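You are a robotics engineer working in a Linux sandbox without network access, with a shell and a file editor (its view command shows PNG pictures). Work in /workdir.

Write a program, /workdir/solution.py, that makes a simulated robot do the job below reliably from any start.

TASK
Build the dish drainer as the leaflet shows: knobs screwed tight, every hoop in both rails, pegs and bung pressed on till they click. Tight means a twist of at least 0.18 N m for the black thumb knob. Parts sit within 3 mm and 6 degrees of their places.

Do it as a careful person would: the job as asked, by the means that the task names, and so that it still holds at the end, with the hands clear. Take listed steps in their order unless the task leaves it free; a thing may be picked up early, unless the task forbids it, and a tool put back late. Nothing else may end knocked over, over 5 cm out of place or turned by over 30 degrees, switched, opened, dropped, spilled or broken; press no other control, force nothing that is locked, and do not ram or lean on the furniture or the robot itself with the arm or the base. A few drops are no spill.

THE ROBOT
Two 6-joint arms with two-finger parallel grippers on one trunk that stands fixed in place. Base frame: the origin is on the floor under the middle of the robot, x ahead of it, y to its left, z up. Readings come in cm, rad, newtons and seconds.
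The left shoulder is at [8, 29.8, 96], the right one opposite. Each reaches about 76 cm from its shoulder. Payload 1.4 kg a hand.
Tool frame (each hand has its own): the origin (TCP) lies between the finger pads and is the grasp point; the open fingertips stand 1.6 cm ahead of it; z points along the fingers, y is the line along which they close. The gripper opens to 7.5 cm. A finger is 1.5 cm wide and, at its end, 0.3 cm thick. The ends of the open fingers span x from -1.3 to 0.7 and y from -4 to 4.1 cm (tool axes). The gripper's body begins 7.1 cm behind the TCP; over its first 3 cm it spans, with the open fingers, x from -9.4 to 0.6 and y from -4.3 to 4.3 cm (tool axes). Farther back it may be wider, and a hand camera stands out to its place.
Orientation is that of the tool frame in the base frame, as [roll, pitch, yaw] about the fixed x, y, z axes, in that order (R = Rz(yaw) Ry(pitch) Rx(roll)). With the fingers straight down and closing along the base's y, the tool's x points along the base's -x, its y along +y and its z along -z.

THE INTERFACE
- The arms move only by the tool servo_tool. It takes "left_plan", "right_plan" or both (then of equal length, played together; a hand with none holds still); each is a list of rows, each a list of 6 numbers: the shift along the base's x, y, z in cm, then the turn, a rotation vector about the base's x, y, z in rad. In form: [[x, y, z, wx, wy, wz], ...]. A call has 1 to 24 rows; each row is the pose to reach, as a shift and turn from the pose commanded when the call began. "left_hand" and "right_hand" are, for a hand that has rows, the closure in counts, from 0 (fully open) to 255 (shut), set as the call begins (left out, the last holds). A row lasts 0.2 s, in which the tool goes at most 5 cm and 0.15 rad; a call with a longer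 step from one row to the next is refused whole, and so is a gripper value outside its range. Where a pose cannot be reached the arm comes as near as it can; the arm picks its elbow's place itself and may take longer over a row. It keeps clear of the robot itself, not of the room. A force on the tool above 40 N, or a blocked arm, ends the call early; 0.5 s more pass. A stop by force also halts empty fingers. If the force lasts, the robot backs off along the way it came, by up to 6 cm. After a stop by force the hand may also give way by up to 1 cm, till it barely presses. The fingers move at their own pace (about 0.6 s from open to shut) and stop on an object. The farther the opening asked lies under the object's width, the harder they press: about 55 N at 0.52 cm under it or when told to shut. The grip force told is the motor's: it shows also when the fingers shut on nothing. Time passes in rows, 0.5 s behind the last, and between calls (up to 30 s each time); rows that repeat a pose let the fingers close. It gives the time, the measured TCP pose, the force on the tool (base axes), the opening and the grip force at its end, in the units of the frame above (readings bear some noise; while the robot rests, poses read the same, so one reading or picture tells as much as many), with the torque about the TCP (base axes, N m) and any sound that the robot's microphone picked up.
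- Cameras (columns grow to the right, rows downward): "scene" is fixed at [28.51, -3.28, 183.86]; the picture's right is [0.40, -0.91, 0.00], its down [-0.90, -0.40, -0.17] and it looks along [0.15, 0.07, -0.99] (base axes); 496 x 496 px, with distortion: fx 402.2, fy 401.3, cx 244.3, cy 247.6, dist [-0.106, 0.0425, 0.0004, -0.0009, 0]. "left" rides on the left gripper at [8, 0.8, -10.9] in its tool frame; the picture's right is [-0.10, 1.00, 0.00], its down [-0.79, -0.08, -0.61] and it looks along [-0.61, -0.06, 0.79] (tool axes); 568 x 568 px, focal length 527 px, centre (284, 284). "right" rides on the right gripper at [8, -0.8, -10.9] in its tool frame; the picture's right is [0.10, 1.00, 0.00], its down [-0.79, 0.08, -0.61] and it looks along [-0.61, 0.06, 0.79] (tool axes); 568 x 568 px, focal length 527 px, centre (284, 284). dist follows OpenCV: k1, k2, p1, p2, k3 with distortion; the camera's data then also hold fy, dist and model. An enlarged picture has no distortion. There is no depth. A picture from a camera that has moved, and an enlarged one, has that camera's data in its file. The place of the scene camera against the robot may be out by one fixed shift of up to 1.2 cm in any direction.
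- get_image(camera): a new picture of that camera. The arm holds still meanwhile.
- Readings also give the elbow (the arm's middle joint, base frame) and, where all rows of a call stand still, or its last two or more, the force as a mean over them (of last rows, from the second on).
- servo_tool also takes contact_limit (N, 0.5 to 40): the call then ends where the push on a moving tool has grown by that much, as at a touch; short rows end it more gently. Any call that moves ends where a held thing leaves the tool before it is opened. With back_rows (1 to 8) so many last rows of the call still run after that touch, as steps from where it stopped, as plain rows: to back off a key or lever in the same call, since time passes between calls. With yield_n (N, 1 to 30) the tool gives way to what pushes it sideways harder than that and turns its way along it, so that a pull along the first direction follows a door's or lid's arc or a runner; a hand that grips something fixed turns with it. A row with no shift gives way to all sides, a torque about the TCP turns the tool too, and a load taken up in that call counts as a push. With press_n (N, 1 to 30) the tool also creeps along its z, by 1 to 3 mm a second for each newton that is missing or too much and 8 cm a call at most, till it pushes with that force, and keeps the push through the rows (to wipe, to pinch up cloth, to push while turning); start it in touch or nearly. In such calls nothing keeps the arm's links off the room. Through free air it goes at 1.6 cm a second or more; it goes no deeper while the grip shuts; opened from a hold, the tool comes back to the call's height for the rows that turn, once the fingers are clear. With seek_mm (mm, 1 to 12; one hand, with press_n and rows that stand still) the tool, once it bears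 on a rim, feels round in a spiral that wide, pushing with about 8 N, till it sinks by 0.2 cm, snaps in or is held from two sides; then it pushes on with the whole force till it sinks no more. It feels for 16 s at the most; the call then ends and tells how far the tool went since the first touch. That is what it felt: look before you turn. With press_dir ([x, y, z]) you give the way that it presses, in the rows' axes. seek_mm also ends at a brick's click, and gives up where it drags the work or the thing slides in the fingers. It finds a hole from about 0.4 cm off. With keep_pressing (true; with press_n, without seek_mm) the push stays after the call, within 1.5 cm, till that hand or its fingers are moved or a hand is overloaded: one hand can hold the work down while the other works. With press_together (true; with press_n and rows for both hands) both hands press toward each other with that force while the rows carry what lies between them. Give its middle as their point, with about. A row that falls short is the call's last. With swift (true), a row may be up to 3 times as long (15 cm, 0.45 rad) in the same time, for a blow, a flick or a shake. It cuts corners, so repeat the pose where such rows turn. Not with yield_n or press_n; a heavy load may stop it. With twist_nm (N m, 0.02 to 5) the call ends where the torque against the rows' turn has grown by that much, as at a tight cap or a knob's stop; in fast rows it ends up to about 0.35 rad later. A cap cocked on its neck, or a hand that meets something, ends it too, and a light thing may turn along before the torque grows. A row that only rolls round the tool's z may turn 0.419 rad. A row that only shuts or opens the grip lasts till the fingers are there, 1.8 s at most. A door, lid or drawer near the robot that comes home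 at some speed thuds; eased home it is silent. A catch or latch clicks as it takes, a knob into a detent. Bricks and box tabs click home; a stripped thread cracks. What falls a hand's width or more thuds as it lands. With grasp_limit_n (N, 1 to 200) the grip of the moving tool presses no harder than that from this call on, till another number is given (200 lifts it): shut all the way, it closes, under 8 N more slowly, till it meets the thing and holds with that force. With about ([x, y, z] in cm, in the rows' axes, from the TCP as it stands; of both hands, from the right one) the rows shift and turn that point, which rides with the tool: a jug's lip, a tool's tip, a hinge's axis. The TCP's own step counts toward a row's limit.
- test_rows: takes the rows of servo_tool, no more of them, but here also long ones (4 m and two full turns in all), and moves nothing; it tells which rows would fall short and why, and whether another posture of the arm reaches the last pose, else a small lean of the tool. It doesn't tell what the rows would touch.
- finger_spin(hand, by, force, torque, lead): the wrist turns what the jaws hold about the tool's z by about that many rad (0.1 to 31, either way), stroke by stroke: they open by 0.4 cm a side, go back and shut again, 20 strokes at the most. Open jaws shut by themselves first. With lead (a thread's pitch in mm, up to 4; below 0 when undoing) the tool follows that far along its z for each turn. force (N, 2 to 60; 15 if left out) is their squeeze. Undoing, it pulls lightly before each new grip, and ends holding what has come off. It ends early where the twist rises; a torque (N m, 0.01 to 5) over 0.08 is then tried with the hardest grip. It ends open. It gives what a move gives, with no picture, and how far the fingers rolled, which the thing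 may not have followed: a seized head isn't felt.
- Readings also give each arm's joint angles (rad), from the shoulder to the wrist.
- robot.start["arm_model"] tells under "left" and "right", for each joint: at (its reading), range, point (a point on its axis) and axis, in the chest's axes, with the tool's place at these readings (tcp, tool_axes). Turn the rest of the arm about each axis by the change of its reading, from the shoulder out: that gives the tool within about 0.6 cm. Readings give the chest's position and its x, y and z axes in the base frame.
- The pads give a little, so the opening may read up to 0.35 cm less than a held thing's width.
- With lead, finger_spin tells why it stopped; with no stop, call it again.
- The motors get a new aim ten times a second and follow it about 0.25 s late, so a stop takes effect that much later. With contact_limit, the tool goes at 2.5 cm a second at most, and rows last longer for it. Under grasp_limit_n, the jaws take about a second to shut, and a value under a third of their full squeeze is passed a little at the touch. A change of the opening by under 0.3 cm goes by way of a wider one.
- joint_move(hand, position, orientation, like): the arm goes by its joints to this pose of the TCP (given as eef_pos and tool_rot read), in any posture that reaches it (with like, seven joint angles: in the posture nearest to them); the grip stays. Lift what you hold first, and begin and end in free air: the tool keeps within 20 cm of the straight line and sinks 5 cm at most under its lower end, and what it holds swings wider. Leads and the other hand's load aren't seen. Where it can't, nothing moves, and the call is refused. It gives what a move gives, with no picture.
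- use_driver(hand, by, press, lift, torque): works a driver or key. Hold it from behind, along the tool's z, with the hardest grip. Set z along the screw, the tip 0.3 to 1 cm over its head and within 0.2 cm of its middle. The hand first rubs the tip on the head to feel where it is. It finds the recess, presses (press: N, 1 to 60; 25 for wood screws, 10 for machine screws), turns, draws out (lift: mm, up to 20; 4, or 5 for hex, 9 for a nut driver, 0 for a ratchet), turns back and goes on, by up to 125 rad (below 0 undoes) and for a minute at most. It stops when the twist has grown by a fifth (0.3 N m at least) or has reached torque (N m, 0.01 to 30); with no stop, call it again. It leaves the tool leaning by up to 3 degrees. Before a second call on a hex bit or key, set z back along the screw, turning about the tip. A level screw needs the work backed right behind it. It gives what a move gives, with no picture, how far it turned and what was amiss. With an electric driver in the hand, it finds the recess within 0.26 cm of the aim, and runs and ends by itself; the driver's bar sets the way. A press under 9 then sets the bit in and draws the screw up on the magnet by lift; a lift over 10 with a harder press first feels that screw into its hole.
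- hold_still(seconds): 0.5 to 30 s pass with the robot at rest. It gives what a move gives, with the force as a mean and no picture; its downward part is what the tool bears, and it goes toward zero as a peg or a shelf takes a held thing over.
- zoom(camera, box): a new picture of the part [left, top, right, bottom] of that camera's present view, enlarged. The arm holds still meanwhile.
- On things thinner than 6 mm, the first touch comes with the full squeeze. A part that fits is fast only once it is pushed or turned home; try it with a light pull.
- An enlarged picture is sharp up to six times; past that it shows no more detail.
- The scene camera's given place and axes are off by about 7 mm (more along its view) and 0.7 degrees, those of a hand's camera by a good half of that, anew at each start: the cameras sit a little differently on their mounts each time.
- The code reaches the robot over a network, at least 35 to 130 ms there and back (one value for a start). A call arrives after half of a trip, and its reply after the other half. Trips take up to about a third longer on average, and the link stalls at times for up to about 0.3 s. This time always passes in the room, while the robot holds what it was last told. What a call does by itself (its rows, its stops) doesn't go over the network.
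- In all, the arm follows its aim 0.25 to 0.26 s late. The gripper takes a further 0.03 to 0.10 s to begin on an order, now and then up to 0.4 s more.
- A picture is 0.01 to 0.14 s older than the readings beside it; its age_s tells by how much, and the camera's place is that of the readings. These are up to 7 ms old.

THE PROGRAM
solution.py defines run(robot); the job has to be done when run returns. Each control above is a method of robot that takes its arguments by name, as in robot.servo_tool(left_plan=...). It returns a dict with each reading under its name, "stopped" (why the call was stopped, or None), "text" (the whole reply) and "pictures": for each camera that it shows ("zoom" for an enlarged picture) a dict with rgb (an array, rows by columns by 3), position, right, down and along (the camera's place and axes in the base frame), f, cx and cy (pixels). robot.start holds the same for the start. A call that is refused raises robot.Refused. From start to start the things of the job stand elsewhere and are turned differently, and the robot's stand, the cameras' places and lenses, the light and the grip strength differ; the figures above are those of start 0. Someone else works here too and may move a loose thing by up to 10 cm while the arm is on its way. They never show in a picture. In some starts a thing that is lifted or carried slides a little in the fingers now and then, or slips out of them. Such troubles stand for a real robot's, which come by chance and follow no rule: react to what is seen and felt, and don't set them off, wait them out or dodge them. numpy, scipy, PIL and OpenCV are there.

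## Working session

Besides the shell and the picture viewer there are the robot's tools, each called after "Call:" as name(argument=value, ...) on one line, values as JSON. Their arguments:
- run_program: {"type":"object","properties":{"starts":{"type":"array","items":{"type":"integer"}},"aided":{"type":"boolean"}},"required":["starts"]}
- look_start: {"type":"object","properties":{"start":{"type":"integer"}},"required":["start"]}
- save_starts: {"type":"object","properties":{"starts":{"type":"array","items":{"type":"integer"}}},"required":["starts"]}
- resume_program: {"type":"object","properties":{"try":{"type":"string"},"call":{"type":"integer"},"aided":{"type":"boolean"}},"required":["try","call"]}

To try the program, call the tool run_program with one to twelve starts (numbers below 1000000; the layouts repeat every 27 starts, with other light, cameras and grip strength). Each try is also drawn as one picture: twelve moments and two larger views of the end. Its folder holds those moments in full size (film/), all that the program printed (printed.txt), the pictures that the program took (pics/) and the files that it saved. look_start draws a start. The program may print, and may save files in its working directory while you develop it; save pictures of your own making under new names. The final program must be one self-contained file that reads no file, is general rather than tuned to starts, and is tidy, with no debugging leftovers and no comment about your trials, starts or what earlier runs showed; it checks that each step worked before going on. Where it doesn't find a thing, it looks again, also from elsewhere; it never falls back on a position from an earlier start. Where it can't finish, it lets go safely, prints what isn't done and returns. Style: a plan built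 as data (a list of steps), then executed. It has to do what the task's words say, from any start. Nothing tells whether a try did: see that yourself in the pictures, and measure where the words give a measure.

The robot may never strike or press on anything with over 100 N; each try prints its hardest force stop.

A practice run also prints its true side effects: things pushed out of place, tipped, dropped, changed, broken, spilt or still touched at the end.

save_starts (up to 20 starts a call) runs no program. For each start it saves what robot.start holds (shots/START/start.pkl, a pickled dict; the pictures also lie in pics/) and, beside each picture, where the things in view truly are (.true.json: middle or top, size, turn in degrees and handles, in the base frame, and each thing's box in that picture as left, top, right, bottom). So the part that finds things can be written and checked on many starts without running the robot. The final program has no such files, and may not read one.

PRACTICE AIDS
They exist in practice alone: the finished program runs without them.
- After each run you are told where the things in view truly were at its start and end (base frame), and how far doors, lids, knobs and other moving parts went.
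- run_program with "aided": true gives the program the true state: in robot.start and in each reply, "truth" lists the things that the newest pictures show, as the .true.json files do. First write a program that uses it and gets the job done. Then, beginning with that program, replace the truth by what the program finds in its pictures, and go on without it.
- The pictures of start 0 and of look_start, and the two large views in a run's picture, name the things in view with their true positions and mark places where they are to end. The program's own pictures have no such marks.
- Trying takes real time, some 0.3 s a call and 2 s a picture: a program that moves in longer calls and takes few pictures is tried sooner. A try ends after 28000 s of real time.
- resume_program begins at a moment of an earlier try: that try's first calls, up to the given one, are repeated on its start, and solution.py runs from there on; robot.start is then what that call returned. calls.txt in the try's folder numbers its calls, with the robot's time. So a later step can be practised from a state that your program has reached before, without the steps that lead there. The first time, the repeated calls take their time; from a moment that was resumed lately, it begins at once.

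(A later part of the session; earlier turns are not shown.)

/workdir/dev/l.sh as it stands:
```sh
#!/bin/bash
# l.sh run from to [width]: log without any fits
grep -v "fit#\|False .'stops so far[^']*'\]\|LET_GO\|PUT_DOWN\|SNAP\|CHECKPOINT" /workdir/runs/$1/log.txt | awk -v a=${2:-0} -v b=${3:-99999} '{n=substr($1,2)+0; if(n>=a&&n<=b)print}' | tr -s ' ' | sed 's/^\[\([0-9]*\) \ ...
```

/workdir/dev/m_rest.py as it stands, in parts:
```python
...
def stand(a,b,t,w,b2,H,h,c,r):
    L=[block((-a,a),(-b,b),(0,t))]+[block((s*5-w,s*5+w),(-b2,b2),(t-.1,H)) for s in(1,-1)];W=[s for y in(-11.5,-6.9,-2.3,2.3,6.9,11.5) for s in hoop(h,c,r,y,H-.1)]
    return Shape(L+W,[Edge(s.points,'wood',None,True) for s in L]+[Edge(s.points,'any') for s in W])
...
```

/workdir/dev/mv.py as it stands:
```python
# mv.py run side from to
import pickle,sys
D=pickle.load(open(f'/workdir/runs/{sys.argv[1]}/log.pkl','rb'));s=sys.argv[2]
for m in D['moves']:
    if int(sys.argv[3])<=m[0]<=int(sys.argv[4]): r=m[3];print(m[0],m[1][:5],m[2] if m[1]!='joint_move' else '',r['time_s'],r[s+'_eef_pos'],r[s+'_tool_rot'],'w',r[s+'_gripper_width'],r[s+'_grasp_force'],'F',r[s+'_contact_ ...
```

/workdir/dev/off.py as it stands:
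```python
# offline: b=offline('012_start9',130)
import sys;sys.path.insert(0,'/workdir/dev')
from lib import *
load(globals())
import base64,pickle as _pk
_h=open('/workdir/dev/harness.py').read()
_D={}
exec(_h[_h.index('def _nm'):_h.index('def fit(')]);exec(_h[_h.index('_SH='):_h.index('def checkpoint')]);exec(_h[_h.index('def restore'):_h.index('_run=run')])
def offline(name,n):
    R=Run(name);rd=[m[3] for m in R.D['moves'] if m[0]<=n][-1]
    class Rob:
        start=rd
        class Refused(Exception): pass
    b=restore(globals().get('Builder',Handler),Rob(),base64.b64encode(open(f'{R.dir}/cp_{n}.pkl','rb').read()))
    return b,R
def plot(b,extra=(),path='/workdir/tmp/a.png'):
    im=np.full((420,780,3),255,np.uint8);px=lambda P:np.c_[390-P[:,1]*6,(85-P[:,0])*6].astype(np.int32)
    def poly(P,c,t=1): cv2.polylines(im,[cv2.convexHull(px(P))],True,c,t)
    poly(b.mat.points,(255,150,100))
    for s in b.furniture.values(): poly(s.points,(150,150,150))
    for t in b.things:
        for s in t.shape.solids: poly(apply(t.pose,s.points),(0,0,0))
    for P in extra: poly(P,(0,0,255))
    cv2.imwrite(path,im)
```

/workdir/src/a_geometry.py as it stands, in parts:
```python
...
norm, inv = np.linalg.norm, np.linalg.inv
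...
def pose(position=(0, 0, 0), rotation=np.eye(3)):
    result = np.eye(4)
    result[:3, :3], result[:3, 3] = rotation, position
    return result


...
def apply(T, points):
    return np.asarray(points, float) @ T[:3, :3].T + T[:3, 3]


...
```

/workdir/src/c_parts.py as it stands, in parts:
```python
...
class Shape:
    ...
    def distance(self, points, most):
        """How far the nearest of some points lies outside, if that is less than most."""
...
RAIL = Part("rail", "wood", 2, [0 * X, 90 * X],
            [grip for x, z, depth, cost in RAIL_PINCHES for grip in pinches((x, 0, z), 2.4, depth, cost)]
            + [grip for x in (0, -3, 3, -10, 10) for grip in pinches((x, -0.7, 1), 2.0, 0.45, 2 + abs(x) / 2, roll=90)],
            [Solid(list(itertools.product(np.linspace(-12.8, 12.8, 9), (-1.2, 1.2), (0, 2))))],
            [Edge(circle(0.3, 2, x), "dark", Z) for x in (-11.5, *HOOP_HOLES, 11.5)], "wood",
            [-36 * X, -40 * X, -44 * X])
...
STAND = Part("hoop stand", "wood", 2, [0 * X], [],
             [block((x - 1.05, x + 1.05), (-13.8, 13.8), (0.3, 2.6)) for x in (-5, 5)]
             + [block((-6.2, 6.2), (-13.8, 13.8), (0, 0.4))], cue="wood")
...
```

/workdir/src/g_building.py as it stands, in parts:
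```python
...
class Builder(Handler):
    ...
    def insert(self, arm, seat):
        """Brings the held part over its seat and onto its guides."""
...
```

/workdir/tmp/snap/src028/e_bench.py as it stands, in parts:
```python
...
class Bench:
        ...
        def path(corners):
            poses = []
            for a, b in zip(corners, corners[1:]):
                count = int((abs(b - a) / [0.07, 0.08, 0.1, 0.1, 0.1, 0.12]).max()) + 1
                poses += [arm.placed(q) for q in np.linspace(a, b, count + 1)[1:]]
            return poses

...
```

```bash
cd /workdir && sh dev/l.sh 042_start304 200 320 170; echo; sh dev/l.sh 042_start300 1000 1130 170; sed -n 3395,3430p runs/042_start300/log.txt | cut -c1-220
```

```text
200 p61 CHECK_PLACE BASE@[41.07 -3.9 74.31] T0
203 p62 ===== mount rail 1
203 p62 EXAMINE rail@[41.96 49.58 73.59] T0
208 p63 GRASP rail@[41.99 49.72 73.35] T1 move(left c=3.1 g=0.50 z0=[0.26 0.01 -0.97] to [46.07 1.36 74.93] x1=[0.01 0.97 -0.26])
219 p66 sight [-0.48 -0.44 5.96 -0.47 -0.73 6.32] hold [-0.1 0.01 0.24 0.01 -0.03 0.02] F [3.2 -1.5 1.4] 0.07 
221 p67 sight [-0.22 0.14 4.28 -0.22 -0.17 4.51] hold [-0.11 0. 0.25 0.01 -0.04 0.03] F [-2.2 0.7 1.6] 0.06 
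223 p67 ready [-0.16 -0.2 3.27 -0.16 -0.15 3.59]
225 p67 enter True [0.07 -0.15 1.84 0.07 -0.05 1.86] hold [-0.11 0. 0.25 0.01 -0.04 0.03] F [-0.2 0.9 2.1] 0.08 
227 p68 sight [-0.09 -0.03 0.11 -0.09 -0.01 0.24] hold [-0.12 0. 0.26 0. -0.09 0.01] F [-0.3 1.3 2.4] 0.02 
229 p69 sight [-0.08 -0.08 -0.15 -0.08 -0.02 -0.06] hold [-0.12 0. 0.26 -0. -0.13 0.01] F [-1.8 0.3 4.7] -0.05 
233 p70 INSPECT rail@[46.14 1. 74.8] T1 v94
233 p70 -> [-0.01 -0.06 -0.15 0.62 -0.18 0.01]
233 p70 ===== mount rail 2
233 p70 EXAMINE rail@[41.99 55.61 73.79] T0
241 p73 SET_ASIDE rail@[46.29 43.21 75.6] T90 
241 p73 -> False
241 p73 RECOVER
241 p73 CHECK_PLACE BASE@[41.18 -4.5 74.31] T0
245 p74 EXAMINE rail@[46.29 43.21 75.6] T90
251 p76 SET_ASIDE rail@[45.99 43.27 75.42] T74 
251 p76 -> False
251 p76 RECOVER
251 p76 CHECK_PLACE BASE@[41.05 -4.18 74.31] T0
255 p77 EXAMINE rail@[45.99 43.27 75.42] T74
261 p79 SET_ASIDE rail@[46.32 43.11 75.6] T88 
261 p79 -> False
261 p79 RECOVER
261 p79 CHECK_PLACE BASE@[40.98 -4.09 74.31] T0
265 p80 EXAMINE rail@[46.32 43.11 75.6] T88
276 p84 -> False
276 p84 SURVEY
288 p94 EXAMINE rail@[41.97 56.1 73.52] T7
292 p96 EXAMINE rail@[41.83 55.67 73.55] T1
294 p97 GRASP rail@[41.77 55.66 73.55] T0 move(left c=2.9 g=0.25 z0=[0.13 0. -0.99] to [36.08 1.57 74.93] x1=[0.01 0.99 -0.13])
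305 p100 sight [-0.4 -0.11 6.06 -0.39 -0.61 6.31] hold [-0.05 0. 0.26 0. -0.04 0.01] F [-4.4 4.7 0.] 0.11 
307 p101 sight [-0.06 0.14 4.35 -0.05 -0.14 4.42] hold [-0.06 0. 0.26 0. -0.02 0.01] F [-0.7 1.3 2.1] 0.06 
309 p101 ready [-0.09 -0.09 3.48 -0.09 -0.06 3.6]
311 p101 enter True [0.13 0. 1.72 0.13 0.03 1.68] hold [-0.06 0. 0.26 0. -0.02 0.01] F [0. 0.4 2.1] 0.05 
313 p102 sight [0.1 0.05 0.03 0.1 0.01 -0.03] hold [-0.06 0. 0.26 -0. -0.03 -0.02] F [-5.1 5.2 1.2] -0.01 
316 p103 INSPECT rail@[36.33 1.22 75.06] T1 v127
316 p103 -> [0.05 0.04 0.07 -0.28 0.12 0.08]
316 p103 ===== mount knob 1
316 p103 EXAMINE knob@[26.64 10.48 73.54] T1
319 p104 GRASP knob@[26.71 10.34 73.68] T0 move(left c=6.3 g=3.00 z0=[-0. -0. -1.] to [46.49 12.68 76.93] x1=[0.27 0.96 -0.])

1000 p247 sight [-0.19 0.01 0.03 -0.19 0. 0.07] hold [-0.07 -0.14 0.3 0.59 -0.98 -0.16] F [-1. 0.3 4.8] 0.07 
1003 p248 INSPECT hoop@[40.92 25.52 75.78] T0 v272
1003 p248 -> [-0.01 -0.02 -0.09 -2.38 0.18 0.17]
1003 p248 GRASP hoop@[41.02 25.64 75.88] T0 move(left c=3.1 g=0.25 z0=[0.14 -0.37 -0.92] to [41.02 25.64 75.96] x1=[-0.99 -0.06 -0.12])
1011 p251 held lean -0.0
1013 p252 held lean 2.0
1016 p253 INSPECT hoop@[41.09 25.49 75.84] T0 v277
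1016 p253 -> [-0.01 -0.01 -0.05 2.21 0.14 0.25]
1016 p253 ===== mount cup 1
1016 p253 EXAMINE cup@[38.87 -19.71 75.38] T1
1021 p254 GRASP cup@[38.89 -19.66 75.19] T0 move(right c=2.9 g=0.50 z0=[0.25 0.07 -0.97] to [46.68 -1.85 75.96] x1=[-0.83 -0.5 -0.26])
1030 p256 REPLY servo_tool True ['stopped in row 9 (right hand): the held thing left the tool']
1030 p256 RECOVER
1031 p256 CHECK_PLACE BASE@[41.25 12.66 75.34] T0
1037 p257 EXAMINE cup@[43.12 -13.7 75.36] T0
1049 p261 -> False
1049 p261 SURVEY
1061 p271 EXAMINE cup@[38.93 -22.56 78.19] T90
1065 p273 EXAMINE cup@[38.61 -22.77 78.24] T90
1069 p275 SET_ASIDE cup@[38.69 -22.75 78.29] T91 
1069 p275 GRASP cup@[38.69 -22.75 78.29] T91 move(right c=5.7 g=2.25 z0=[-0.02 0.42 -0.91] to [41.99 -34.5 74.64] x1=[-0.37 -0.1 -0.92])
1083 p278 -> True
1083 p278 EXAMINE cup@[41.75 -34.45 74.34] T1
1086 p279 GRASP cup@[42.01 -34.18 74.77] T0 move(right c=2.9 g=0.50 z0=[0.25 -0.07 -0.97] to [46.53 -2.2 75.96] x1=[-0.83 -0.5 -0.26])
1096 p282 sight [-0.5 -0.26 3.63] hold [-0.14 -0. 0.18 0.04 -0.56 -0.01] F [8.9 6.5 -0.8] -0.11 
1098 p283 sight [-0.08 -0.16 2.53] hold [-0.17 -0. 0.2 0.07 -0.71 -0.02] F [1.5 1.4 1.1] -0.07 
1100 p283 ready [-0.05 -0.02 1.65]
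1102 p283 enter True [0.08 0.06 0.17] hold [-0.17 -0. 0.2 0.07 -0.71 -0.02] F [-1.3 0.1 1.8] -0.06 
1104 p284 sight [0.08 -0.01 0.1] hold [-0.14 0. 0.18 0.07 -0.53 -0.02] F [-2.2 -0.9 1.5] 0.01 
1107 p285 INSPECT cup@[46.46 -1.78 76.07] T0 v309
1107 p285 -> [-0.01 -0.02 -0.03 0.13 0.04 -0.01]
1107 p285 ===== mount divider 1
1107 p285 EXAMINE divider@[45.29 -23.53 75.1] T0
1110 p286 GRASP divider@[45.3 -23.7 75.39] T0 move(right c=8.7 g=0.75 z0=[0.22 0.31 -0.93] to [46.57 -1.86 76.16] x1=[-0.92 -0.02 -0.38])
1120 p289 sight [-0.07 0.52 10.94] hold [-0.09 0. 0.14 -0.01 -0.42 -0.01] F [-8.5 -7.6 -4.5] 0.09 
1122 p290 sight [-0.49 -0.03 8.48] hold [-0.09 -0. 0.13 -0.02 -0.42 -0.03] F [9.2 8.2 1.6] 0.0 
1124 p290 ready [-0.13 0.03 8.12]
1126 p290 enter True [-0.08 -0.04 6.16] hold [-0.09 -0. 0.13 -0.02 -0.42 -0.03] F [5.7 3.9 1.4] 0.05 
1128 p291 sight [0.03 -0.07 0.22] hold [-0.09 -0. 0.13 -0.02 -0.42 -0.03] F [-1.7 -1.1 2.2] 0.0 
1130 p292 sight [0.04 -0.07 0.11] hold [-0.09 -0. 0.13 -0.02 -0.42 -0.03] F [2.3 1.5 7.] -0.04 
[1021 p254 1982s]   fit#2952 match cup s=0.41 n=64 at [ 38.55 -20.2   78.26] d=[-0.16  0.36  0.01 -0.04  0.02  0.75]
[1021 p254 1982s]   fit#2953 match cup s=0.43 n=62 at [ 36.49 -21.71  78.25] d=[-0.46  0.15  0.01  0.02 -0.   -1.87]
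[1021 p254 1982s]   fit#2954 match cup s=0.56 n=168 at [ 38.92 -19.63  75.19] d=[ 0.05  0.07 -0.2   0.78 -0.53 -2.25]
[1021 p254 1982s]   fit#2955 match cup s=0.56 n=168 at [ 38.92 -19.63  75.2 ] d=[  0.05  -0.79  -0.27 -11.68  -0.68   1.12]
[1021 p254 1982s]   fit#2956 match cup s=0.56 n=168 at [ 38.91 -19.63  75.19] d=[  0.8   -0.36  -0.29  -5.64 -11.26  -1.62]
[1021 p254 1982s]   fit#2957 match cup s=0.52 n=168 at [ 38.63 -19.97  75.28] d=[  0.51   0.17  -0.21   5.65 -10.4   -1.1 ]
[1021 p254 1982s]   fit#2958 match cup s=0.53 n=168 at [ 38.65 -19.97  75.26] d=[-0.22  0.6  -0.23 11.94  0.45  0.03]
[1021 p254 1982s]   fit#2959 match cup s=0.57 n=168 at [ 38.93 -19.64  75.18] d=[-0.69  0.5  -0.3   6.94 10.32  0.5 ]
[1021 p254 1982s]   fit#2960 match cup s=0.40 n=171 at [ 39.06 -19.52  75.26] d=[-0.56 -0.25 -0.22 -2.25  6.55  1.59]
[1021 p254 1982s]   fit#2961 match cup s=0.56 n=168 at [ 38.93 -19.61  75.18] d=[  0.04  -0.83  -0.11 -12.34   0.04  -1.93]
[1021 p254 1982s]   fit#2962 match cup s=0.56 n=168 at [ 38.93 -19.61  75.17] d=[  0.79  -0.39  -0.12  -6.47 -10.77  -3.41]
[1021 p254 1982s]   fit#2963 match cup s=0.55 n=167 at [ 38.93 -19.62  75.14] d=[  0.79   0.47  -0.14   6.39 -10.74   1.96]
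[1021 p254 1982s]   fit#2964 match cup s=0.56 n=167 at [ 38.94 -19.63  75.16] d=[ 0.04  0.9  -0.13 12.56 -0.47 -3.23]
[1021 p254 1982s]   fit#2965 match cup s=0.56 n=168 at [ 38.93 -19.62  75.18] d=[-0.71  0.47 -0.11  6.56 10.57 -1.8 ]
[1021 p254 1982s]   fit#2966 match cup s=0.56 n=168 at [ 38.93 -19.62  75.18] d=[-0.72 -0.4  -0.11 -5.86 10.77 -2.4 ]
[1021 p254 1982s]   fit#2967 match cup s=0.56 n=168 at [ 38.93 -19.62  75.18] d=[-0.   -0.01 -0.   -0.12  0.   -0.19]
[1021 p254 1982s]   fit#2968 match cup s=0.56 n=168 at [ 38.93 -19.62  75.18] d=[-0.    0.   -0.    0.02  0.07 -0.22]
[1021 p254 1982s]   fit#2969 match cup s=0.56 n=168 at [ 38.93 -19.62  75.17] d=[ 0.01 -0.    0.   -0.03 -0.09 -0.2 ]
[1021 p254 1982s]   fit#2970 match cup s=0.56 n=168 at [ 38.92 -19.63  75.19] d=[ 0.01 -0.01 -0.01 -0.13  0.02  0.41]
[1021 p254 1982s]   fit#2971 match cup s=0.56 n=168 at [ 38.93 -19.63  75.18] d=[ 0.01  0.   -0.01 -0.02 -0.01  0.4 ]
[1021 p254 1982s]   fit#2972 match cup s=0.56 n=168 at [ 38.93 -19.63  75.18] d=[-0.    0.01 -0.    0.05  0.07 -0.31]
[1021 p254 1982s]   fit#2973 match cup s=0.57 n=168 at [ 38.93 -19.63  75.18] d=[ 0.05  0.04 -0.16  0.22 -0.32 -4.11]
[1021 p254 1982s]   fit#2974 match cup s=0.27 n=132 at [ 39.09 -14.31  75.49] d=[-0.29  0.35  0.15  0.99 -3.   -2.12]
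[1021 p254 1982s]   fit#2975 match cup s=0.43 n=64 at [ 38.93 -19.89  78.3 ] d=[-0.18  0.07  0.06 -0.51  0.03  1.65]
[1021 p254 1982s]   fit#2976 match cup s=0.34 n=57 at [ 33.26 -15.19  77.68] d=[-0.51  0.11  0.13 -0.49 -0.62 -0.64]
[1021 p254 1982s]   fit#2977 match divider s=0.79 n=67 at [ 45.45 -23.5   75.19] d=[0.15 0.04 0.09 0.01 0.07 0.16]
[1021 p254 1982s]   fit#2978 match peg s=0.78 n=69 at [ 32.96 -14.38  74.51] d=[ -0.08  -0.14  -0.22   0.21  -0.02 -11.52]
[1021 p254 1982s] GRASP cup@[ 38.89 -19.66  75.19] T0 move(right c=2.9 g=0.50 z0=[ 0.25  0.07 -0.97] to [46.68 -1.85 75.96] x1=[-0.83 -0.5  -0.26])
[1024 p255 1990s]   fit#2979 match cup s=0.62 n=229 at [ 38.87 -19.67  75.37] d=[-0.02 -0.02  0.17 -0.36  0.13  1.86]
[1026 p256 1993s]   fit#2980 match cup s=0.56 n=270 at [ 38.9  -19.62  75.31] d=[ 0.02  0.05 -0.06 -0.01 -0.24  0.32]
[1026 p256 1993s]   fit#2981 match cup s=0.57 n=270 at [ 38.9  -19.62  75.31] d=[ 0.03  0.05 -0.06 -0.03 -0.23  2.81]
[1026 p256 1993s]   fit#2982 match cup s=0.57 n=270 at [ 38.91 -19.62  75.31] d=[ 0.01  0.   -0.   -0.   -0.05  0.33]
[1030 p256 2001s] REPLY servo_tool True ['stopped in row 9 (right hand): the held thing left the tool; the commanded pose is now the measured one']
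[1030 p256 2001s] RECOVER
[1031 p256 2003s] CHECK_PLACE BASE@[41.25 12.66 75.34] T0
[1037 p257 2012s]   fit#2983 refind Assembly s=0.71 n=461 at [41.1  12.31 75.31] d=[-0.15 -0.35 -0.03 -0.19 -0.11  0.04]
```

```bash
cd /workdir && cat dev/show.py | head -20; python dev/show.py 042_start304 3 480 70 71 72 73 74 75; awk '{n=substr($1,2)+0; if(n>=233&&n<=241)print}' runs/042_start304/log.txt | grep "match rail" | awk '{print $1,$2,$7,$8,$9,$10,$11,$12,$13,$14}' | sort -k1,1 -k3,3r | awk '{c[$1]++; if(c[$1]<=6)print}'
```

```text
# show.py run cols size pic[:fit,fit] ...
exec(open('/workdir/dev/off.py').read())
R=Run(sys.argv[1]);ims=[];n=int(sys.argv[3])
SH=dict(_SH,Assembly=Assembly([(BASE,np.eye(4))]+[(RAIL,s.pose) for s in SEATS[:2]]),MAT=MAT,LEAFLET=LEAFLET)
for a in sys.argv[4:]:
    p,*fs=a.replace(':',',').split(',');crop=p.endswith('c');p=p.rstrip('c')
    v=R.pic(int(p));it=[(SH[R.fits[int(k)]['shape']],R.fits[int(k)]['pose'],c) for k,c in zip(fs,[(255,0,0),(0,255,0),(255,0,255)])]
    ims.append(cv2.resize(overlay(v,it,text=a,scale=3 if crop else 1,crop=crop and n),(n,n),interpolation=cv2.INTER_AREA))
sheet(ims,int(sys.argv[2]))
[237 p71 s=0.61 n=45 at [47.32 43.87 75.91] d=[-0.1 -0.73
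[237 p71 s=0.59 n=57 at [45.13 43.79 75.91] d=[-0.29 -0.81
[237 p71 s=0.45 n=167 at [42.23 55.39 73.29] d=[ 0.01
[237 p71 s=0.44 n=167 at [42.28 55.38 73.28] d=[ 0.01
[237 p71 s=0.43 n=168 at [42.03 55.43 73.35] d=[ 0.02
[237 p71 s=0.43 n=168 at [42.04 55.43 73.35] d=[ 0.02
[239 p72 s=0.31 n=150 at [52.79 48.72 74.77] d=[-0.05 0.35
[239 p72 s=0.30 n=165 at [46. 48.86 74.66] d=[-0.35 -0.01
[239 p72 s=0.15 n=56 at [47.37 43.58 75.7 ] d=[
[239 p72 s=0.15 n=56 at [47.37 43.58 75.7 ] d=[
[239 p72 s=0.13 n=73 at [56.67 39.95 74.43] d=[ 0.33
[239 p72 s=0.01 n=43 at [47.34 43.79 75.93] d=[ 0.
[241 p73 s=0.88 n=37 at [47.42 42.01 74.39] d=[-0.23 -0.86
[241 p73 s=0.88 n=39 at [45.91 42.31 74.81] d=[ 0.
[241 p73 s=0.87 n=37 at [47.41 42.01 74.39] d=[-0.23 -0.86
[241 p73 s=0.87 n=39 at [45.84 43.2 76.16] d=[-0.08 -0.08
[241 p73 s=0.87 n=39 at [45.85 43.2 76.16] d=[-0.01 -0.
[241 p73 s=0.87 n=40 at [45.88 43.4 75.83] d=[-0.03 0.03
```

View /workdir/tmp/a.png

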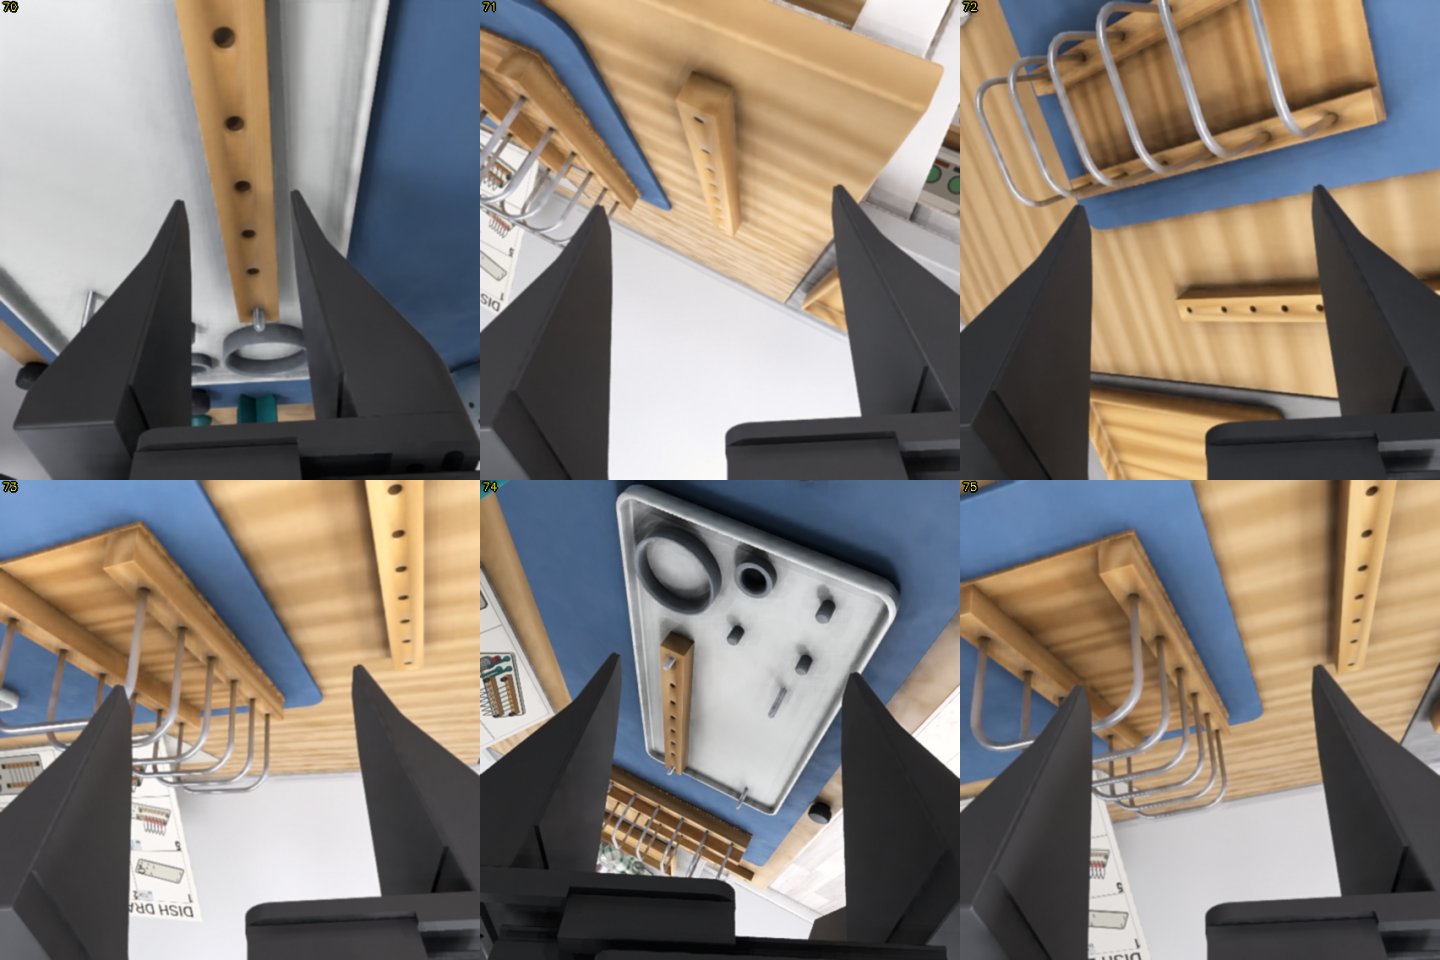

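```bash
cd /workdir && sh dev/l.sh 042_start307 305 360 170; python dev/mv.py 042_start307 left 316 323 | cut -c1-170; python dev/show.py 042_start307 3 480 96 97 98
```

```text
305 p94 sight [-0.15 -0.17 4.28 -0.15 -0.24 4.46] hold [-0.18 -0. 0.27 0.05 -0.22 0.09] F [-0.2 -1.4 1.9] 0.06 
307 p94 ready [0.02 -0.02 3.57 0.02 0.03 3.71]
309 p94 enter True [-0. 0.01 1.59 -0. 0.01 1.73] hold [-0.18 -0. 0.27 0.05 -0.22 0.09] F [0. 0.5 1.] 0.0 
311 p95 sight [-0.01 0.05 -0.01 -0.01 0.03 0.02] hold [-0.18 -0. 0.26 0.05 -0.21 0.1] F [-3.8 1.7 2.4] 0.03 
314 p96 INSPECT rail@[43.06 14.99 74.61] T0 v120
314 p96 -> [0.01 0.02 -0.05 -0.29 0.22 -0.07]
314 p96 ===== mount rail 2
314 p96 EXAMINE rail@[49.38 56.9 73.2] T0
318 p97 GRASP rail@[49.55 57.22 72.83] T1 move(left c=3.3 g=0.50 z0=[0.26 0.02 -0.97] to [33.02 15.22 74.42] x1=[0.02 0.97 -0.26])
322 p98 TROUBLE in grasp the fingers met something on their way to the rail
322 p98 RECOVER
324 p98 CHECK_PLACE BASE@[37.91 9.62 73.8] T0
327 p99 EXAMINE rail@[49.54 56.87 72.69] T1
331 p101 SET_ASIDE rail@[57.75 53.88 72.92] T2 
331 p101 GRASP rail@[57.75 53.88 72.92] T2 move(left c=12.9 g=5.00 z0=[0.67 -0.09 -0.73] to [52.5 19.5 73.8] x1=[-0.01 0.71 -0.71])
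345 p104 -> True
345 p104 EXAMINE rail@[52.24 19.57 73.9] T1
348 p105 GRASP rail@[52.36 19.45 73.61] T1 move(left c=2.9 g=0.00 z0=[0.02 -0. -1.] to [32.87 15.28 74.42] x1=[0.02 1. -0.])
358 p108 sight [-0.14 -0.27 5.83 -0.14 -0.36 5.74] hold [0.03 -0.01 0.49 0.12 -0.03 -0.13] F [3.4 -1.3 -0.1] -0.07 
360 p109 sight [0.13 -0.22 4.45 0.13 -0.22 4.2] hold [0.03 -0.01 0.5 0.13 -0.04 -0.14] F [0.8 1. 2.6] -0.02 
316 servo {} 746.4 [32.05, 53.14, 89.18] [2.887, 0.447, -3.122] w 7.45 0.1 F [-0.3, -0.4, 2.7]  
317 servo {} 747.2 [32.05, 53.15, 89.18] [2.887, 0.447, -3.122] w 7.45 0.0 F [-1.0, -1.0, 3.4]  
319 servo {'left_hand': 105} 750.8 [32.03, 53.16, 89.16] [2.887, 0.447, -3.12] w 4.43 0.1 F [0.0, 0.6, 2.6]  
320 servo {} 755.0 [49.74, 58.19, 80.79] [3.086, 0.298, -3.114] w 4.43 0.0 F [-11.2, -6.5, 0.6]  
322 servo {} 758.7 [49.42, 57.64, 77.57] [3.098, 0.278, -3.115] w 4.43 0.1 F [-7.8, -2.3, 20.0]  
323 servo {} 760.7 [49.5, 57.69, 79.7] [3.096, 0.283, -3.116] w 4.43 0.0 F [0.8, 0.7, -4.3]  
```

View /workdir/tmp/a.png

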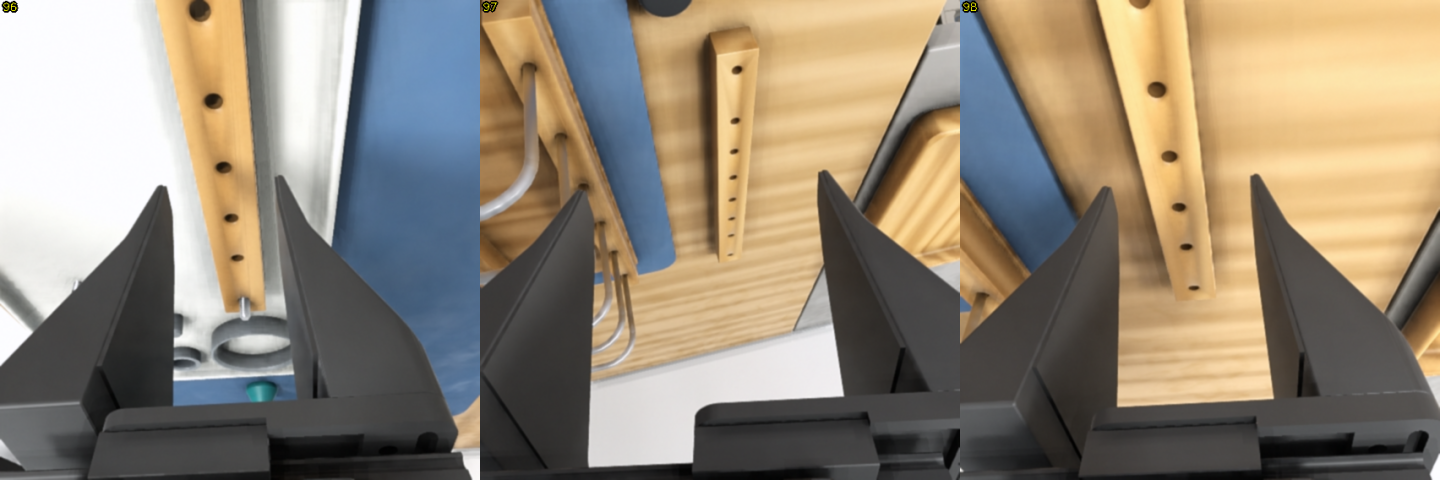

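```bash
cd /workdir && cat runs/03[4-7]_*/printed.txt runs/042_*/printed.txt | grep -v "^calls\|is built" | sed 's/^[^:]*: //' | cut -c1-90 | sort | uniq -c | sort -rn | head -40; cat src/d_arm.py
```

```text
      9 the rail cannot be gripped where it lies
      8 a hoop is not in the stand
      7 the rail has moved
      5 the peg cannot be gripped where it lies
      5 the hoop stand is not to be found
      5 a peg is not to be found
      4 the knob is not on its stud
      4 the fingers missed the knob
      3 the knob has moved
      3 the knob does not get tight
      3 mount knob 3, mount knob 4, mount bung 1, mount hoop 1, mount hoop 2, mount hoop 3, mount 
      2 the right arm was stopped: stopped in row 9 (right hand): the held thing left the tool; th
      2 the hoop does not go down
      2 the cup cannot be gripped where it lies
      2 mount hoop 6, mount cup 1, mount divider 1, mount peg 1, mount peg 2, mount peg 3
      2 find the parts, bring the base within reach, mount rail 1, mount rail 2, mount knob 1, mou
      1 the right arm was stopped: stopped in row 4 (right hand): the force on the tool passed its
      1 the right arm was stopped: stopped in row 3 (right hand): the held thing left the tool; th
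      1 the right arm was stopped: stopped in row 14 (right hand): the force on the tool passed it
      1 the right arm was stopped: stopped in row 1 (right hand): the force on the tool passed its
      1 the left arm was stopped: stopped in row 7 (left hand): the held thing left the tool; the 
      1 the left arm was stopped: stopped in row 1 (left hand): the held thing left the tool; the 
      1 the left arm was stopped: out of reach
      1 the knob is not in its place
      1 the fingers missed the rail
      1 the fingers met something on their way to the rail
      1 the divider has moved
      1 the cup has moved
      1 the bung has moved
      1 the base is not to be found
      1 the base has moved
      1 something near the knob has been moved
      1 mount rail 1, mount rail 2, mount knob 1, mount knob 2, mount knob 3, mount knob 4, mount 
      1 mount peg 3
      1 bring the base within reach, mount rail 1, mount rail 2, mount knob 1, mount knob 2, mount
      1 a cup is not to be found
# ---------------------------------------------------------------- arms

OPEN = 7.5
STIFFNESS = np.array([80, 80, 80, 10, 10, 10]) * 100.0  # N cm per rad

# What calibration finds, and how large each error may be expected to be.
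OFFSETS, SAG, FOOT, TIP, MOUNT = np.split(np.arange(24), [6, 12, 15, 18])
ERROR_SIZES = np.repeat([3 * DEG, 1 * DEG, 1.5, 0.6, 0.45, 0.5 * DEG], [6, 6, 3, 3, 3, 3])


class Trouble(Exception):
    """Something did not go as planned; the step may be tried again."""


class Link:
    """The robot, its newest readings, and the arm whose order it is known to hold."""

    def __init__(self, robot):
        self.robot = robot
        self.readings = robot.start
        self.heard = ""
        self.in_step = None

    def call(self, name, **arguments):
        try:
            reply = getattr(self.robot, name)(**arguments)
        except self.robot.Refused as refusal:
            raise Trouble(f"{name} was refused: {refusal}") from None
        if "left_eef_pos" in reply:
            self.readings = reply
        self.heard += str(reply.get("heard", ""))
        return reply

    def picture(self, camera, box=None):
        if box is None:
            return self.call("get_image", camera=camera)["pictures"][camera]
        return self.call("zoom", camera=camera, box=box)["pictures"]["zoom"]


class Chain:
    """An arm's links. Its angles count from the upright, stretched arm."""

    AXES = (Z, Y, Y, Y, X, Z)

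    def __init__(self, model, chest):
        at, limits, points, axes = (np.delete(model[key], 2, axis=0)
                                    for key in ("at", "range", "point", "axis"))
        points = points + chest
        tool = pose(np.add(model["tcp"], chest), np.transpose(model["tool_axes"]))
        wrist = points[5] + axes[5] * ((points[4] - points[5]) @ axes[5])
        self.foot = np.r_[points[0, :2], points[1, 2]]
        self.lengths = norm(np.diff([self.foot, *points[1:4], wrist], axis=0), axis=1)
        self.steps = [self.foot, *(self.lengths[:, None] * [X, Z, Z, Z]), np.zeros(3)]
        self.to_tool = (tool[:3, 3] - wrist) @ tool[:3, :3]
        q = self.angles(tool)
        signs = np.sign((self.joint_axes(self.frames(q)) * axes).sum(1))
        self.limits = np.sort(q[:, None] + signs[:, None] * (limits - at[:, None]))
        self.limits[2, 0] = 0.3

    def frames(self, q):
        """The frame behind each joint, then the tool's."""
        found = [np.eye(4)]
        for step, axis, value in zip(self.steps, self.AXES, q):
            found.append(found[-1] @ pose(step, rot(axis * value)))
        return np.array(found[1:] + [found[-1] @ pose(self.to_tool)])

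    def tool(self, q):
        return self.frames(q)[-1]

    def joint_axes(self, frames):
        return np.einsum("kij,kj->ki", frames[:6, :3, :3], self.AXES)

    def torques(self, q, point, force):
        """What a force at a point of the tool does to each joint."""
        frames = self.frames(q)
        levers = apply(frames[-1], point) - frames[:6, :3, 3]
        return (np.cross(levers, force) * self.joint_axes(frames)).sum(1)

    def angles(self, tool):
        out, upper, fore, last = self.lengths
        x, y, z = tool[:3, 3] - tool[:3, :3] @ self.to_tool - self.foot
        heading = math.atan2(y, x)
        R = rot(-Z * heading) @ tool[:3, :3]
        slope = math.atan2(R[0, 2], R[2, 2]) % (2 * np.pi)
        r, z = math.hypot(x, y) - out - last * math.sin(slope), z - last * math.cos(slope)
        cosine = (r * r + z * z - upper ** 2 - fore ** 2) / (2 * upper * fore)
        elbow = math.acos(max(-1, min(1, cosine)))
        shoulder = math.atan2(r, z) - math.atan2(fore * math.sin(elbow), upper + fore * math.cos(elbow))
        return np.array([heading, shoulder, elbow, slope - shoulder - elbow,
                         math.atan2(-R[1, 2], math.hypot(R[1, 0], R[1, 1])), math.atan2(R[1, 0], R[1, 1])])

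    def outreach(self, q):
        """How far the wrist is ahead of the first joint's axis."""
        return self.lengths[0] + self.lengths[1:] @ np.sin(np.cumsum(q[1:4]))

    def room(self, q):
        """How far the nearest joint is from its limit."""
        return min((q - self.limits[:, 0]).min(), (self.limits[:, 1] - q).min())


class Arm:
    """One arm, driven in true poses: its calibration stands between them and the readings."""

    def __init__(self, link, side):
        start = link.robot.start
        self.link, self.side = link, side
        self.chain = Chain(start["arm_model"][side], start["chest position"])
        self.order = self.reading
        self.given_mount = inv(self.reading) @ camera_of(start["pictures"][side])
        self.errors = np.zeros(len(ERROR_SIZES))
        self.sightings = []
        self.balance = np.ones(3)
        self.held = self.grip = None
        self.waiting_yaw = 0.0
        self.hold = np.eye(4)

    def read(self, name):
        return np.array(self.link.readings[f"{self.side}_{name}"])

    @property
    def reading(self):
        return pose(self.read("eef_pos"), Rotation.from_euler("xyz", self.read("tool_rot")).as_matrix())

    @property
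    def opening(self):
        return max(float(self.read("gripper_width")), 0.0)

    @property
    def gripping(self):
        return self.held is not None and abs(self.opening - self.grip.width + 0.1) < 0.3

    @property
    def tool(self):
        return self.corrected(self.reading, self.errors)

    @property
    def aim(self):
        return self.corrected(self.order, self.errors)

    def joint_errors(self, q, errors):
        return errors[OFFSETS] + errors[SAG] * self.chain.torques(q, (-4, 0, -12), -Z / 30)

    def corrected(self, reading, errors):
        q = self.chain.angles(reading)
        return pose(errors[FOOT]) @ self.chain.tool(q + self.joint_errors(q, errors)) @ pose(errors[TIP])

    def uncorrected(self, tool):
        true = q = self.angles(tool)
        for _ in range(2):
            q = true - self.joint_errors(q, self.errors)
        return self.chain.tool(q)

    def angles(self, tool):
        return self.chain.angles(pose(-self.errors[FOOT]) @ tool @ pose(-self.errors[TIP]))

    def placed(self, q):
        return pose(self.errors[FOOT]) @ self.chain.tool(q) @ pose(self.errors[TIP])

    def frames(self, tool):
        return pose(self.errors[FOOT]) @ self.chain.frames(self.angles(tool))

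    def room(self, tool):
        q = self.angles(tool)
        return min(self.chain.room(q), self.chain.room(q - self.errors[OFFSETS]))

    @property
    def mount(self):
        return changed(self.given_mount, self.errors[MOUNT])

    def view(self, picture):
        tool = self.tool
        return View(picture, tool @ self.mount, hand_shape(round(self.opening, 1)).bodies(tool, 0.12), self.balance)

    def foresight(self, tool):
        """What the camera would take in from a pose, with the hand open."""
        blank = self.link.robot.start["pictures"][self.side]
        return View(blank, tool @ self.mount, hand_shape(OPEN).bodies(tool, 0.6))

    def look(self):
        return self.view(self.link.picture(self.side))

    def note(self, reading, camera, information, slack):
        """Keeps where the camera was found: in the room or, with no reading, on the hand."""
        doubt = inv(information + 1e-2 * np.eye(6))
        doubt += np.diag(np.repeat([slack, 2 * slack * DEG], 3) ** 2)
        self.sightings.append((reading, camera, inv(np.linalg.cholesky(doubt))))

    def calibrate(self):
        """Fits the errors to all sightings; returns how far off each of them is left."""
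        def misses(scaled):
            errors = scaled * ERROR_SIZES
            mount = changed(self.given_mount, errors[MOUNT])
            return np.concatenate([scaled] + [
                weight @ change(camera, mount if reading is None else self.corrected(reading, errors) @ mount)
                for reading, camera, weight in self.sightings])

        result = least_squares(misses, self.errors / ERROR_SIZES + 1e-2, loss="soft_l1", f_scale=2,
                               max_nfev=25, ftol=1e-4)
        self.errors = result.x * ERROR_SIZES
        return norm(result.fun[len(ERROR_SIZES):].reshape(-1, 6), axis=1)

    def renew_order(self):
        """A stop or a move by joints leaves the robot with orders of its own; this sets a known one."""
        reading = self.reading
        with contextlib.suppress(Trouble):
            self.link.call("joint_move", hand=self.side, position=self.read("eef_pos").tolist(),
                           orientation=self.read("tool_rot").tolist(), like=self.read("joint angles").tolist())
            self.order, self.link.in_step = reading, self

    def play(self, poses, rest=0, **options):
        """Moves through true poses, a row each if the speed limits allow; tells of a wanted stop."""
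        if poses and self.link.in_step is not self:
            self.renew_order()
        orders, haste = [self.order], 3 if options.get("swift") else 1
        for tool in poses:
            orders += between(orders[-1], self.uncorrected(tool), 4.8 * haste, 0.145 * haste)
        orders = orders[1:] + orders[-1:] * rest
        for first in range(0, len(orders), 24):
            batch = orders[first:first + 24]
            options[f"{self.side}_plan"] = [change(self.order, T).tolist() for T in batch]
            reply = self.link.call("servo_tool", **options)
            self.order = batch[-1]
            if reply["stopped"] or "short" in reply["text"]:
                self.order, self.link.in_step = self.reading, None
                if reply["stopped"] and options.keys() & {"twist_nm", "press_n", "contact_limit"}:
                    return True
                if poses or reply["stopped"]:
                    raise Trouble(f"the {self.side} arm was stopped: {reply['stopped'] or 'out of reach'}")
        return False

    def line(self, tool, pace=1.5, rest=0):
        self.play(between(self.aim, tool, pace, 0.1), rest)

    def pushing(self, tool, force):
        """The order under which the soft arm, held at a pose, pushes with a force."""
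        q = self.angles(tool)
        return self.placed(q + self.chain.torques(q, (0, 0, 0), force) / STIFFNESS)

    def press(self, force, rest=5, **options):
        """Bears straight down with a force."""
        down = unit(change(self.order, self.uncorrected(raised(self.aim, -1)))[:3])
        self.play([], rest, press_n=force, press_dir=down.tolist(), **options)
        self.order, self.link.in_step = self.reading, None

    def set_opening(self, opening):
        counts = int(np.clip(round(255 * (1 - opening / OPEN)), 0, 255))
        self.play([], rest=2, **{f"{self.side}_hand": counts})
```

```bash
cd /workdir && grep -n "STAND\b" src/c_parts.py; sed -n '/^class Part/,/def stances/p' src/c_parts.py; cat > tmp/t304.py <<'E'
import sys; sys.path.insert(0,'dev')
from off import *
b,R=offline('042_start304',233)
print(b.stand.pose[:3,3])
for k,f in R.fits.items() if isinstance(R.fits,dict) else enumerate(R.fits):
    if f['shape']=='rail' and abs(f['pose'][1,3]-43.3)<1.5 and f.get('support',1)>0.55 and f.get('pic',71)==71:
        inner=apply(inv(b.stand.pose)@f['pose'],RAIL.inner)
        d=np.min([s.distance(inner) for s in STAND.solids],axis=0)
        print(k,f['pose'][:3,3].round(1),np.percentile(d,[10,25,50,75,90]).round(2), list(f.keys()))
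E
python tmp/t304.py | head -8
```

```text
237:STAND = Part("hoop stand", "wood", 2, [0 * X], [],
class Part(Shape):
    """A loose thing. It stands along z as it is mounted, and looks the same in so many turns.

    rests are the rotation vectors, in degrees, by which it can lie on a table, and
    leans those from which it settles into the nearest rest when it is let go.
    It shows its colour all over, or else at the points of the swatch.
    """

    def __init__(self, name, colour, turns, rests, grips, solids, edges=(), cue=None, leans=(), swatch=None):
        super().__init__(solids, edges, cue)
        self.name, self.colour, self.turns = name, colour, turns
        self.grips = [grip for grip in grips
                      if hand_shape(round(grip.width + 0.4, 1)).distance(apply(inv(grip.tool), self.skin), 1.0) > 0.08]
        self.points = np.vstack([solid.points for solid in solids])
        self.middle = (self.points.min(0) + self.points.max(0)) / 2
        self.inner = np.vstack([0.75 * s.skin(s.radius / 3) + 0.25 * s.middle for s in solids])
        self.swatch = self.inner if swatch is None else swatch
        self.usual_likeness = {None: 0.55, "steel": 0.55, "wood": 0.62}.get(colour, 0.8)
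        arms = self.inner - self.middle
        self.leverage = np.array([norm(np.cross(arms, axis), axis=1).mean() for axis in (X, Y, Z)])
        self.rests = [self.standing(rot(np.multiply(rest, DEG))) for rest in rests]
        self.leans = [rot(lean * DEG) for lean in leans]
        self.ups = np.array([each[2, :3] for rest in self.rests for each in self.alike(rest)])

    def standing(self, rotation):
        """The pose with this rotation that lies on z = 0, its middle over the origin."""
        return pose([*-(rotation @ self.middle)[:2], -(self.points @ rotation[2]).min()], rotation)

    def settled(self, T):
        """The pose in which the part comes to rest when it is let go on level ground."""
        up = self.ups[np.argmax(self.ups @ T[2, :3])]
        ground = [*apply(T, self.middle)[:2], apply(T, self.points)[:, 2].min()]
        return pose(ground) @ self.standing(rot(swing(T[:3, :3] @ up, Z)) @ T[:3, :3])

    def releases(self, rest):
        """The rotations in which the part can be let go so that it comes to a rest."""
        return [rest[:3, :3]] + [lean for lean in self.leans
                                 if np.isclose(self.settled(pose(rotation=lean))[2, 2], rest[2, 2], atol=1e-3)]

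    def alike(self, T, most=ROUND):
        """Poses in which the part looks as it does in the given one."""
        count = min(self.turns, most)
        return [T @ turn(Z * 2 * np.pi * k / count) for k in range(count)]

    def stances(self, rest, step):
[46.87 36.61 74.31]
769 [49.9 42.5 75.6] [-0.41 -0.39 -0.38 -0.28 -0.08] ['shape', 'guess', 'views', 'spread', 'frame', 'pose', 'support', 'count', 'call', 'by', 'info']
1435 [45.1 43.8 75.9] [0.35 0.52 0.79 1.1  1.24] ['shape', 'guess', 'views', 'spread', 'frame', 'pose', 'support', 'count', 'call', 'by', 'info']
1436 [47.3 43.9 75.9] [0.6  0.7  0.91 1.08 1.17] ['shape', 'guess', 'views', 'spread', 'frame', 'pose', 'support', 'count', 'call', 'by', 'info']
1459 [47.4 42.  74.4] [-0.07 -0.07 -0.07 -0.07  0.06] ['shape', 'guess', 'views', 'spread', 'frame', 'pose', 'support', 'count', 'call', 'by', 'info']
1460 [49.6 42.1 74.5] [-0.13 -0.13 -0.13  0.06  0.17] ['shape', 'guess', 'views', 'spread', 'frame', 'pose', 'support', 'count', 'call', 'by', 'info']
1461 [47.4 42.  74.4] [-0.07 -0.07 -0.07 -0.03  0.09] ['shape', 'guess', 'views', 'spread', 'frame', 'pose', 'support', 'count', 'call', 'by', 'info']
1462 [45.4 42.2 74.7] [-0.3  -0.29 -0.24 -0.06  0.23] ['shape', 'guess', 'views', 'spread', 'frame', 'pose', 'support', 'count', 'call', 'by', 'info']Traceback (most recent call last):
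  File "/workdir/tmp/t304.py", line 9, in <module>
    print(k,f['pose'][:3,3].round(1),np.percentile(d,[10,25,50,75,90]).round(2), list(f.keys()))
    ~~~~~^^^^^^^^^^^^^^^^^^^^^^^^^^^^^^^^^^^^^^^^^^^^^^^^^^^^^^^^^^^^^^^^^^^^^^^^^^^^^^^^^^^^^^^
BrokenPipeError: [Errno 32] Broken pipe
```

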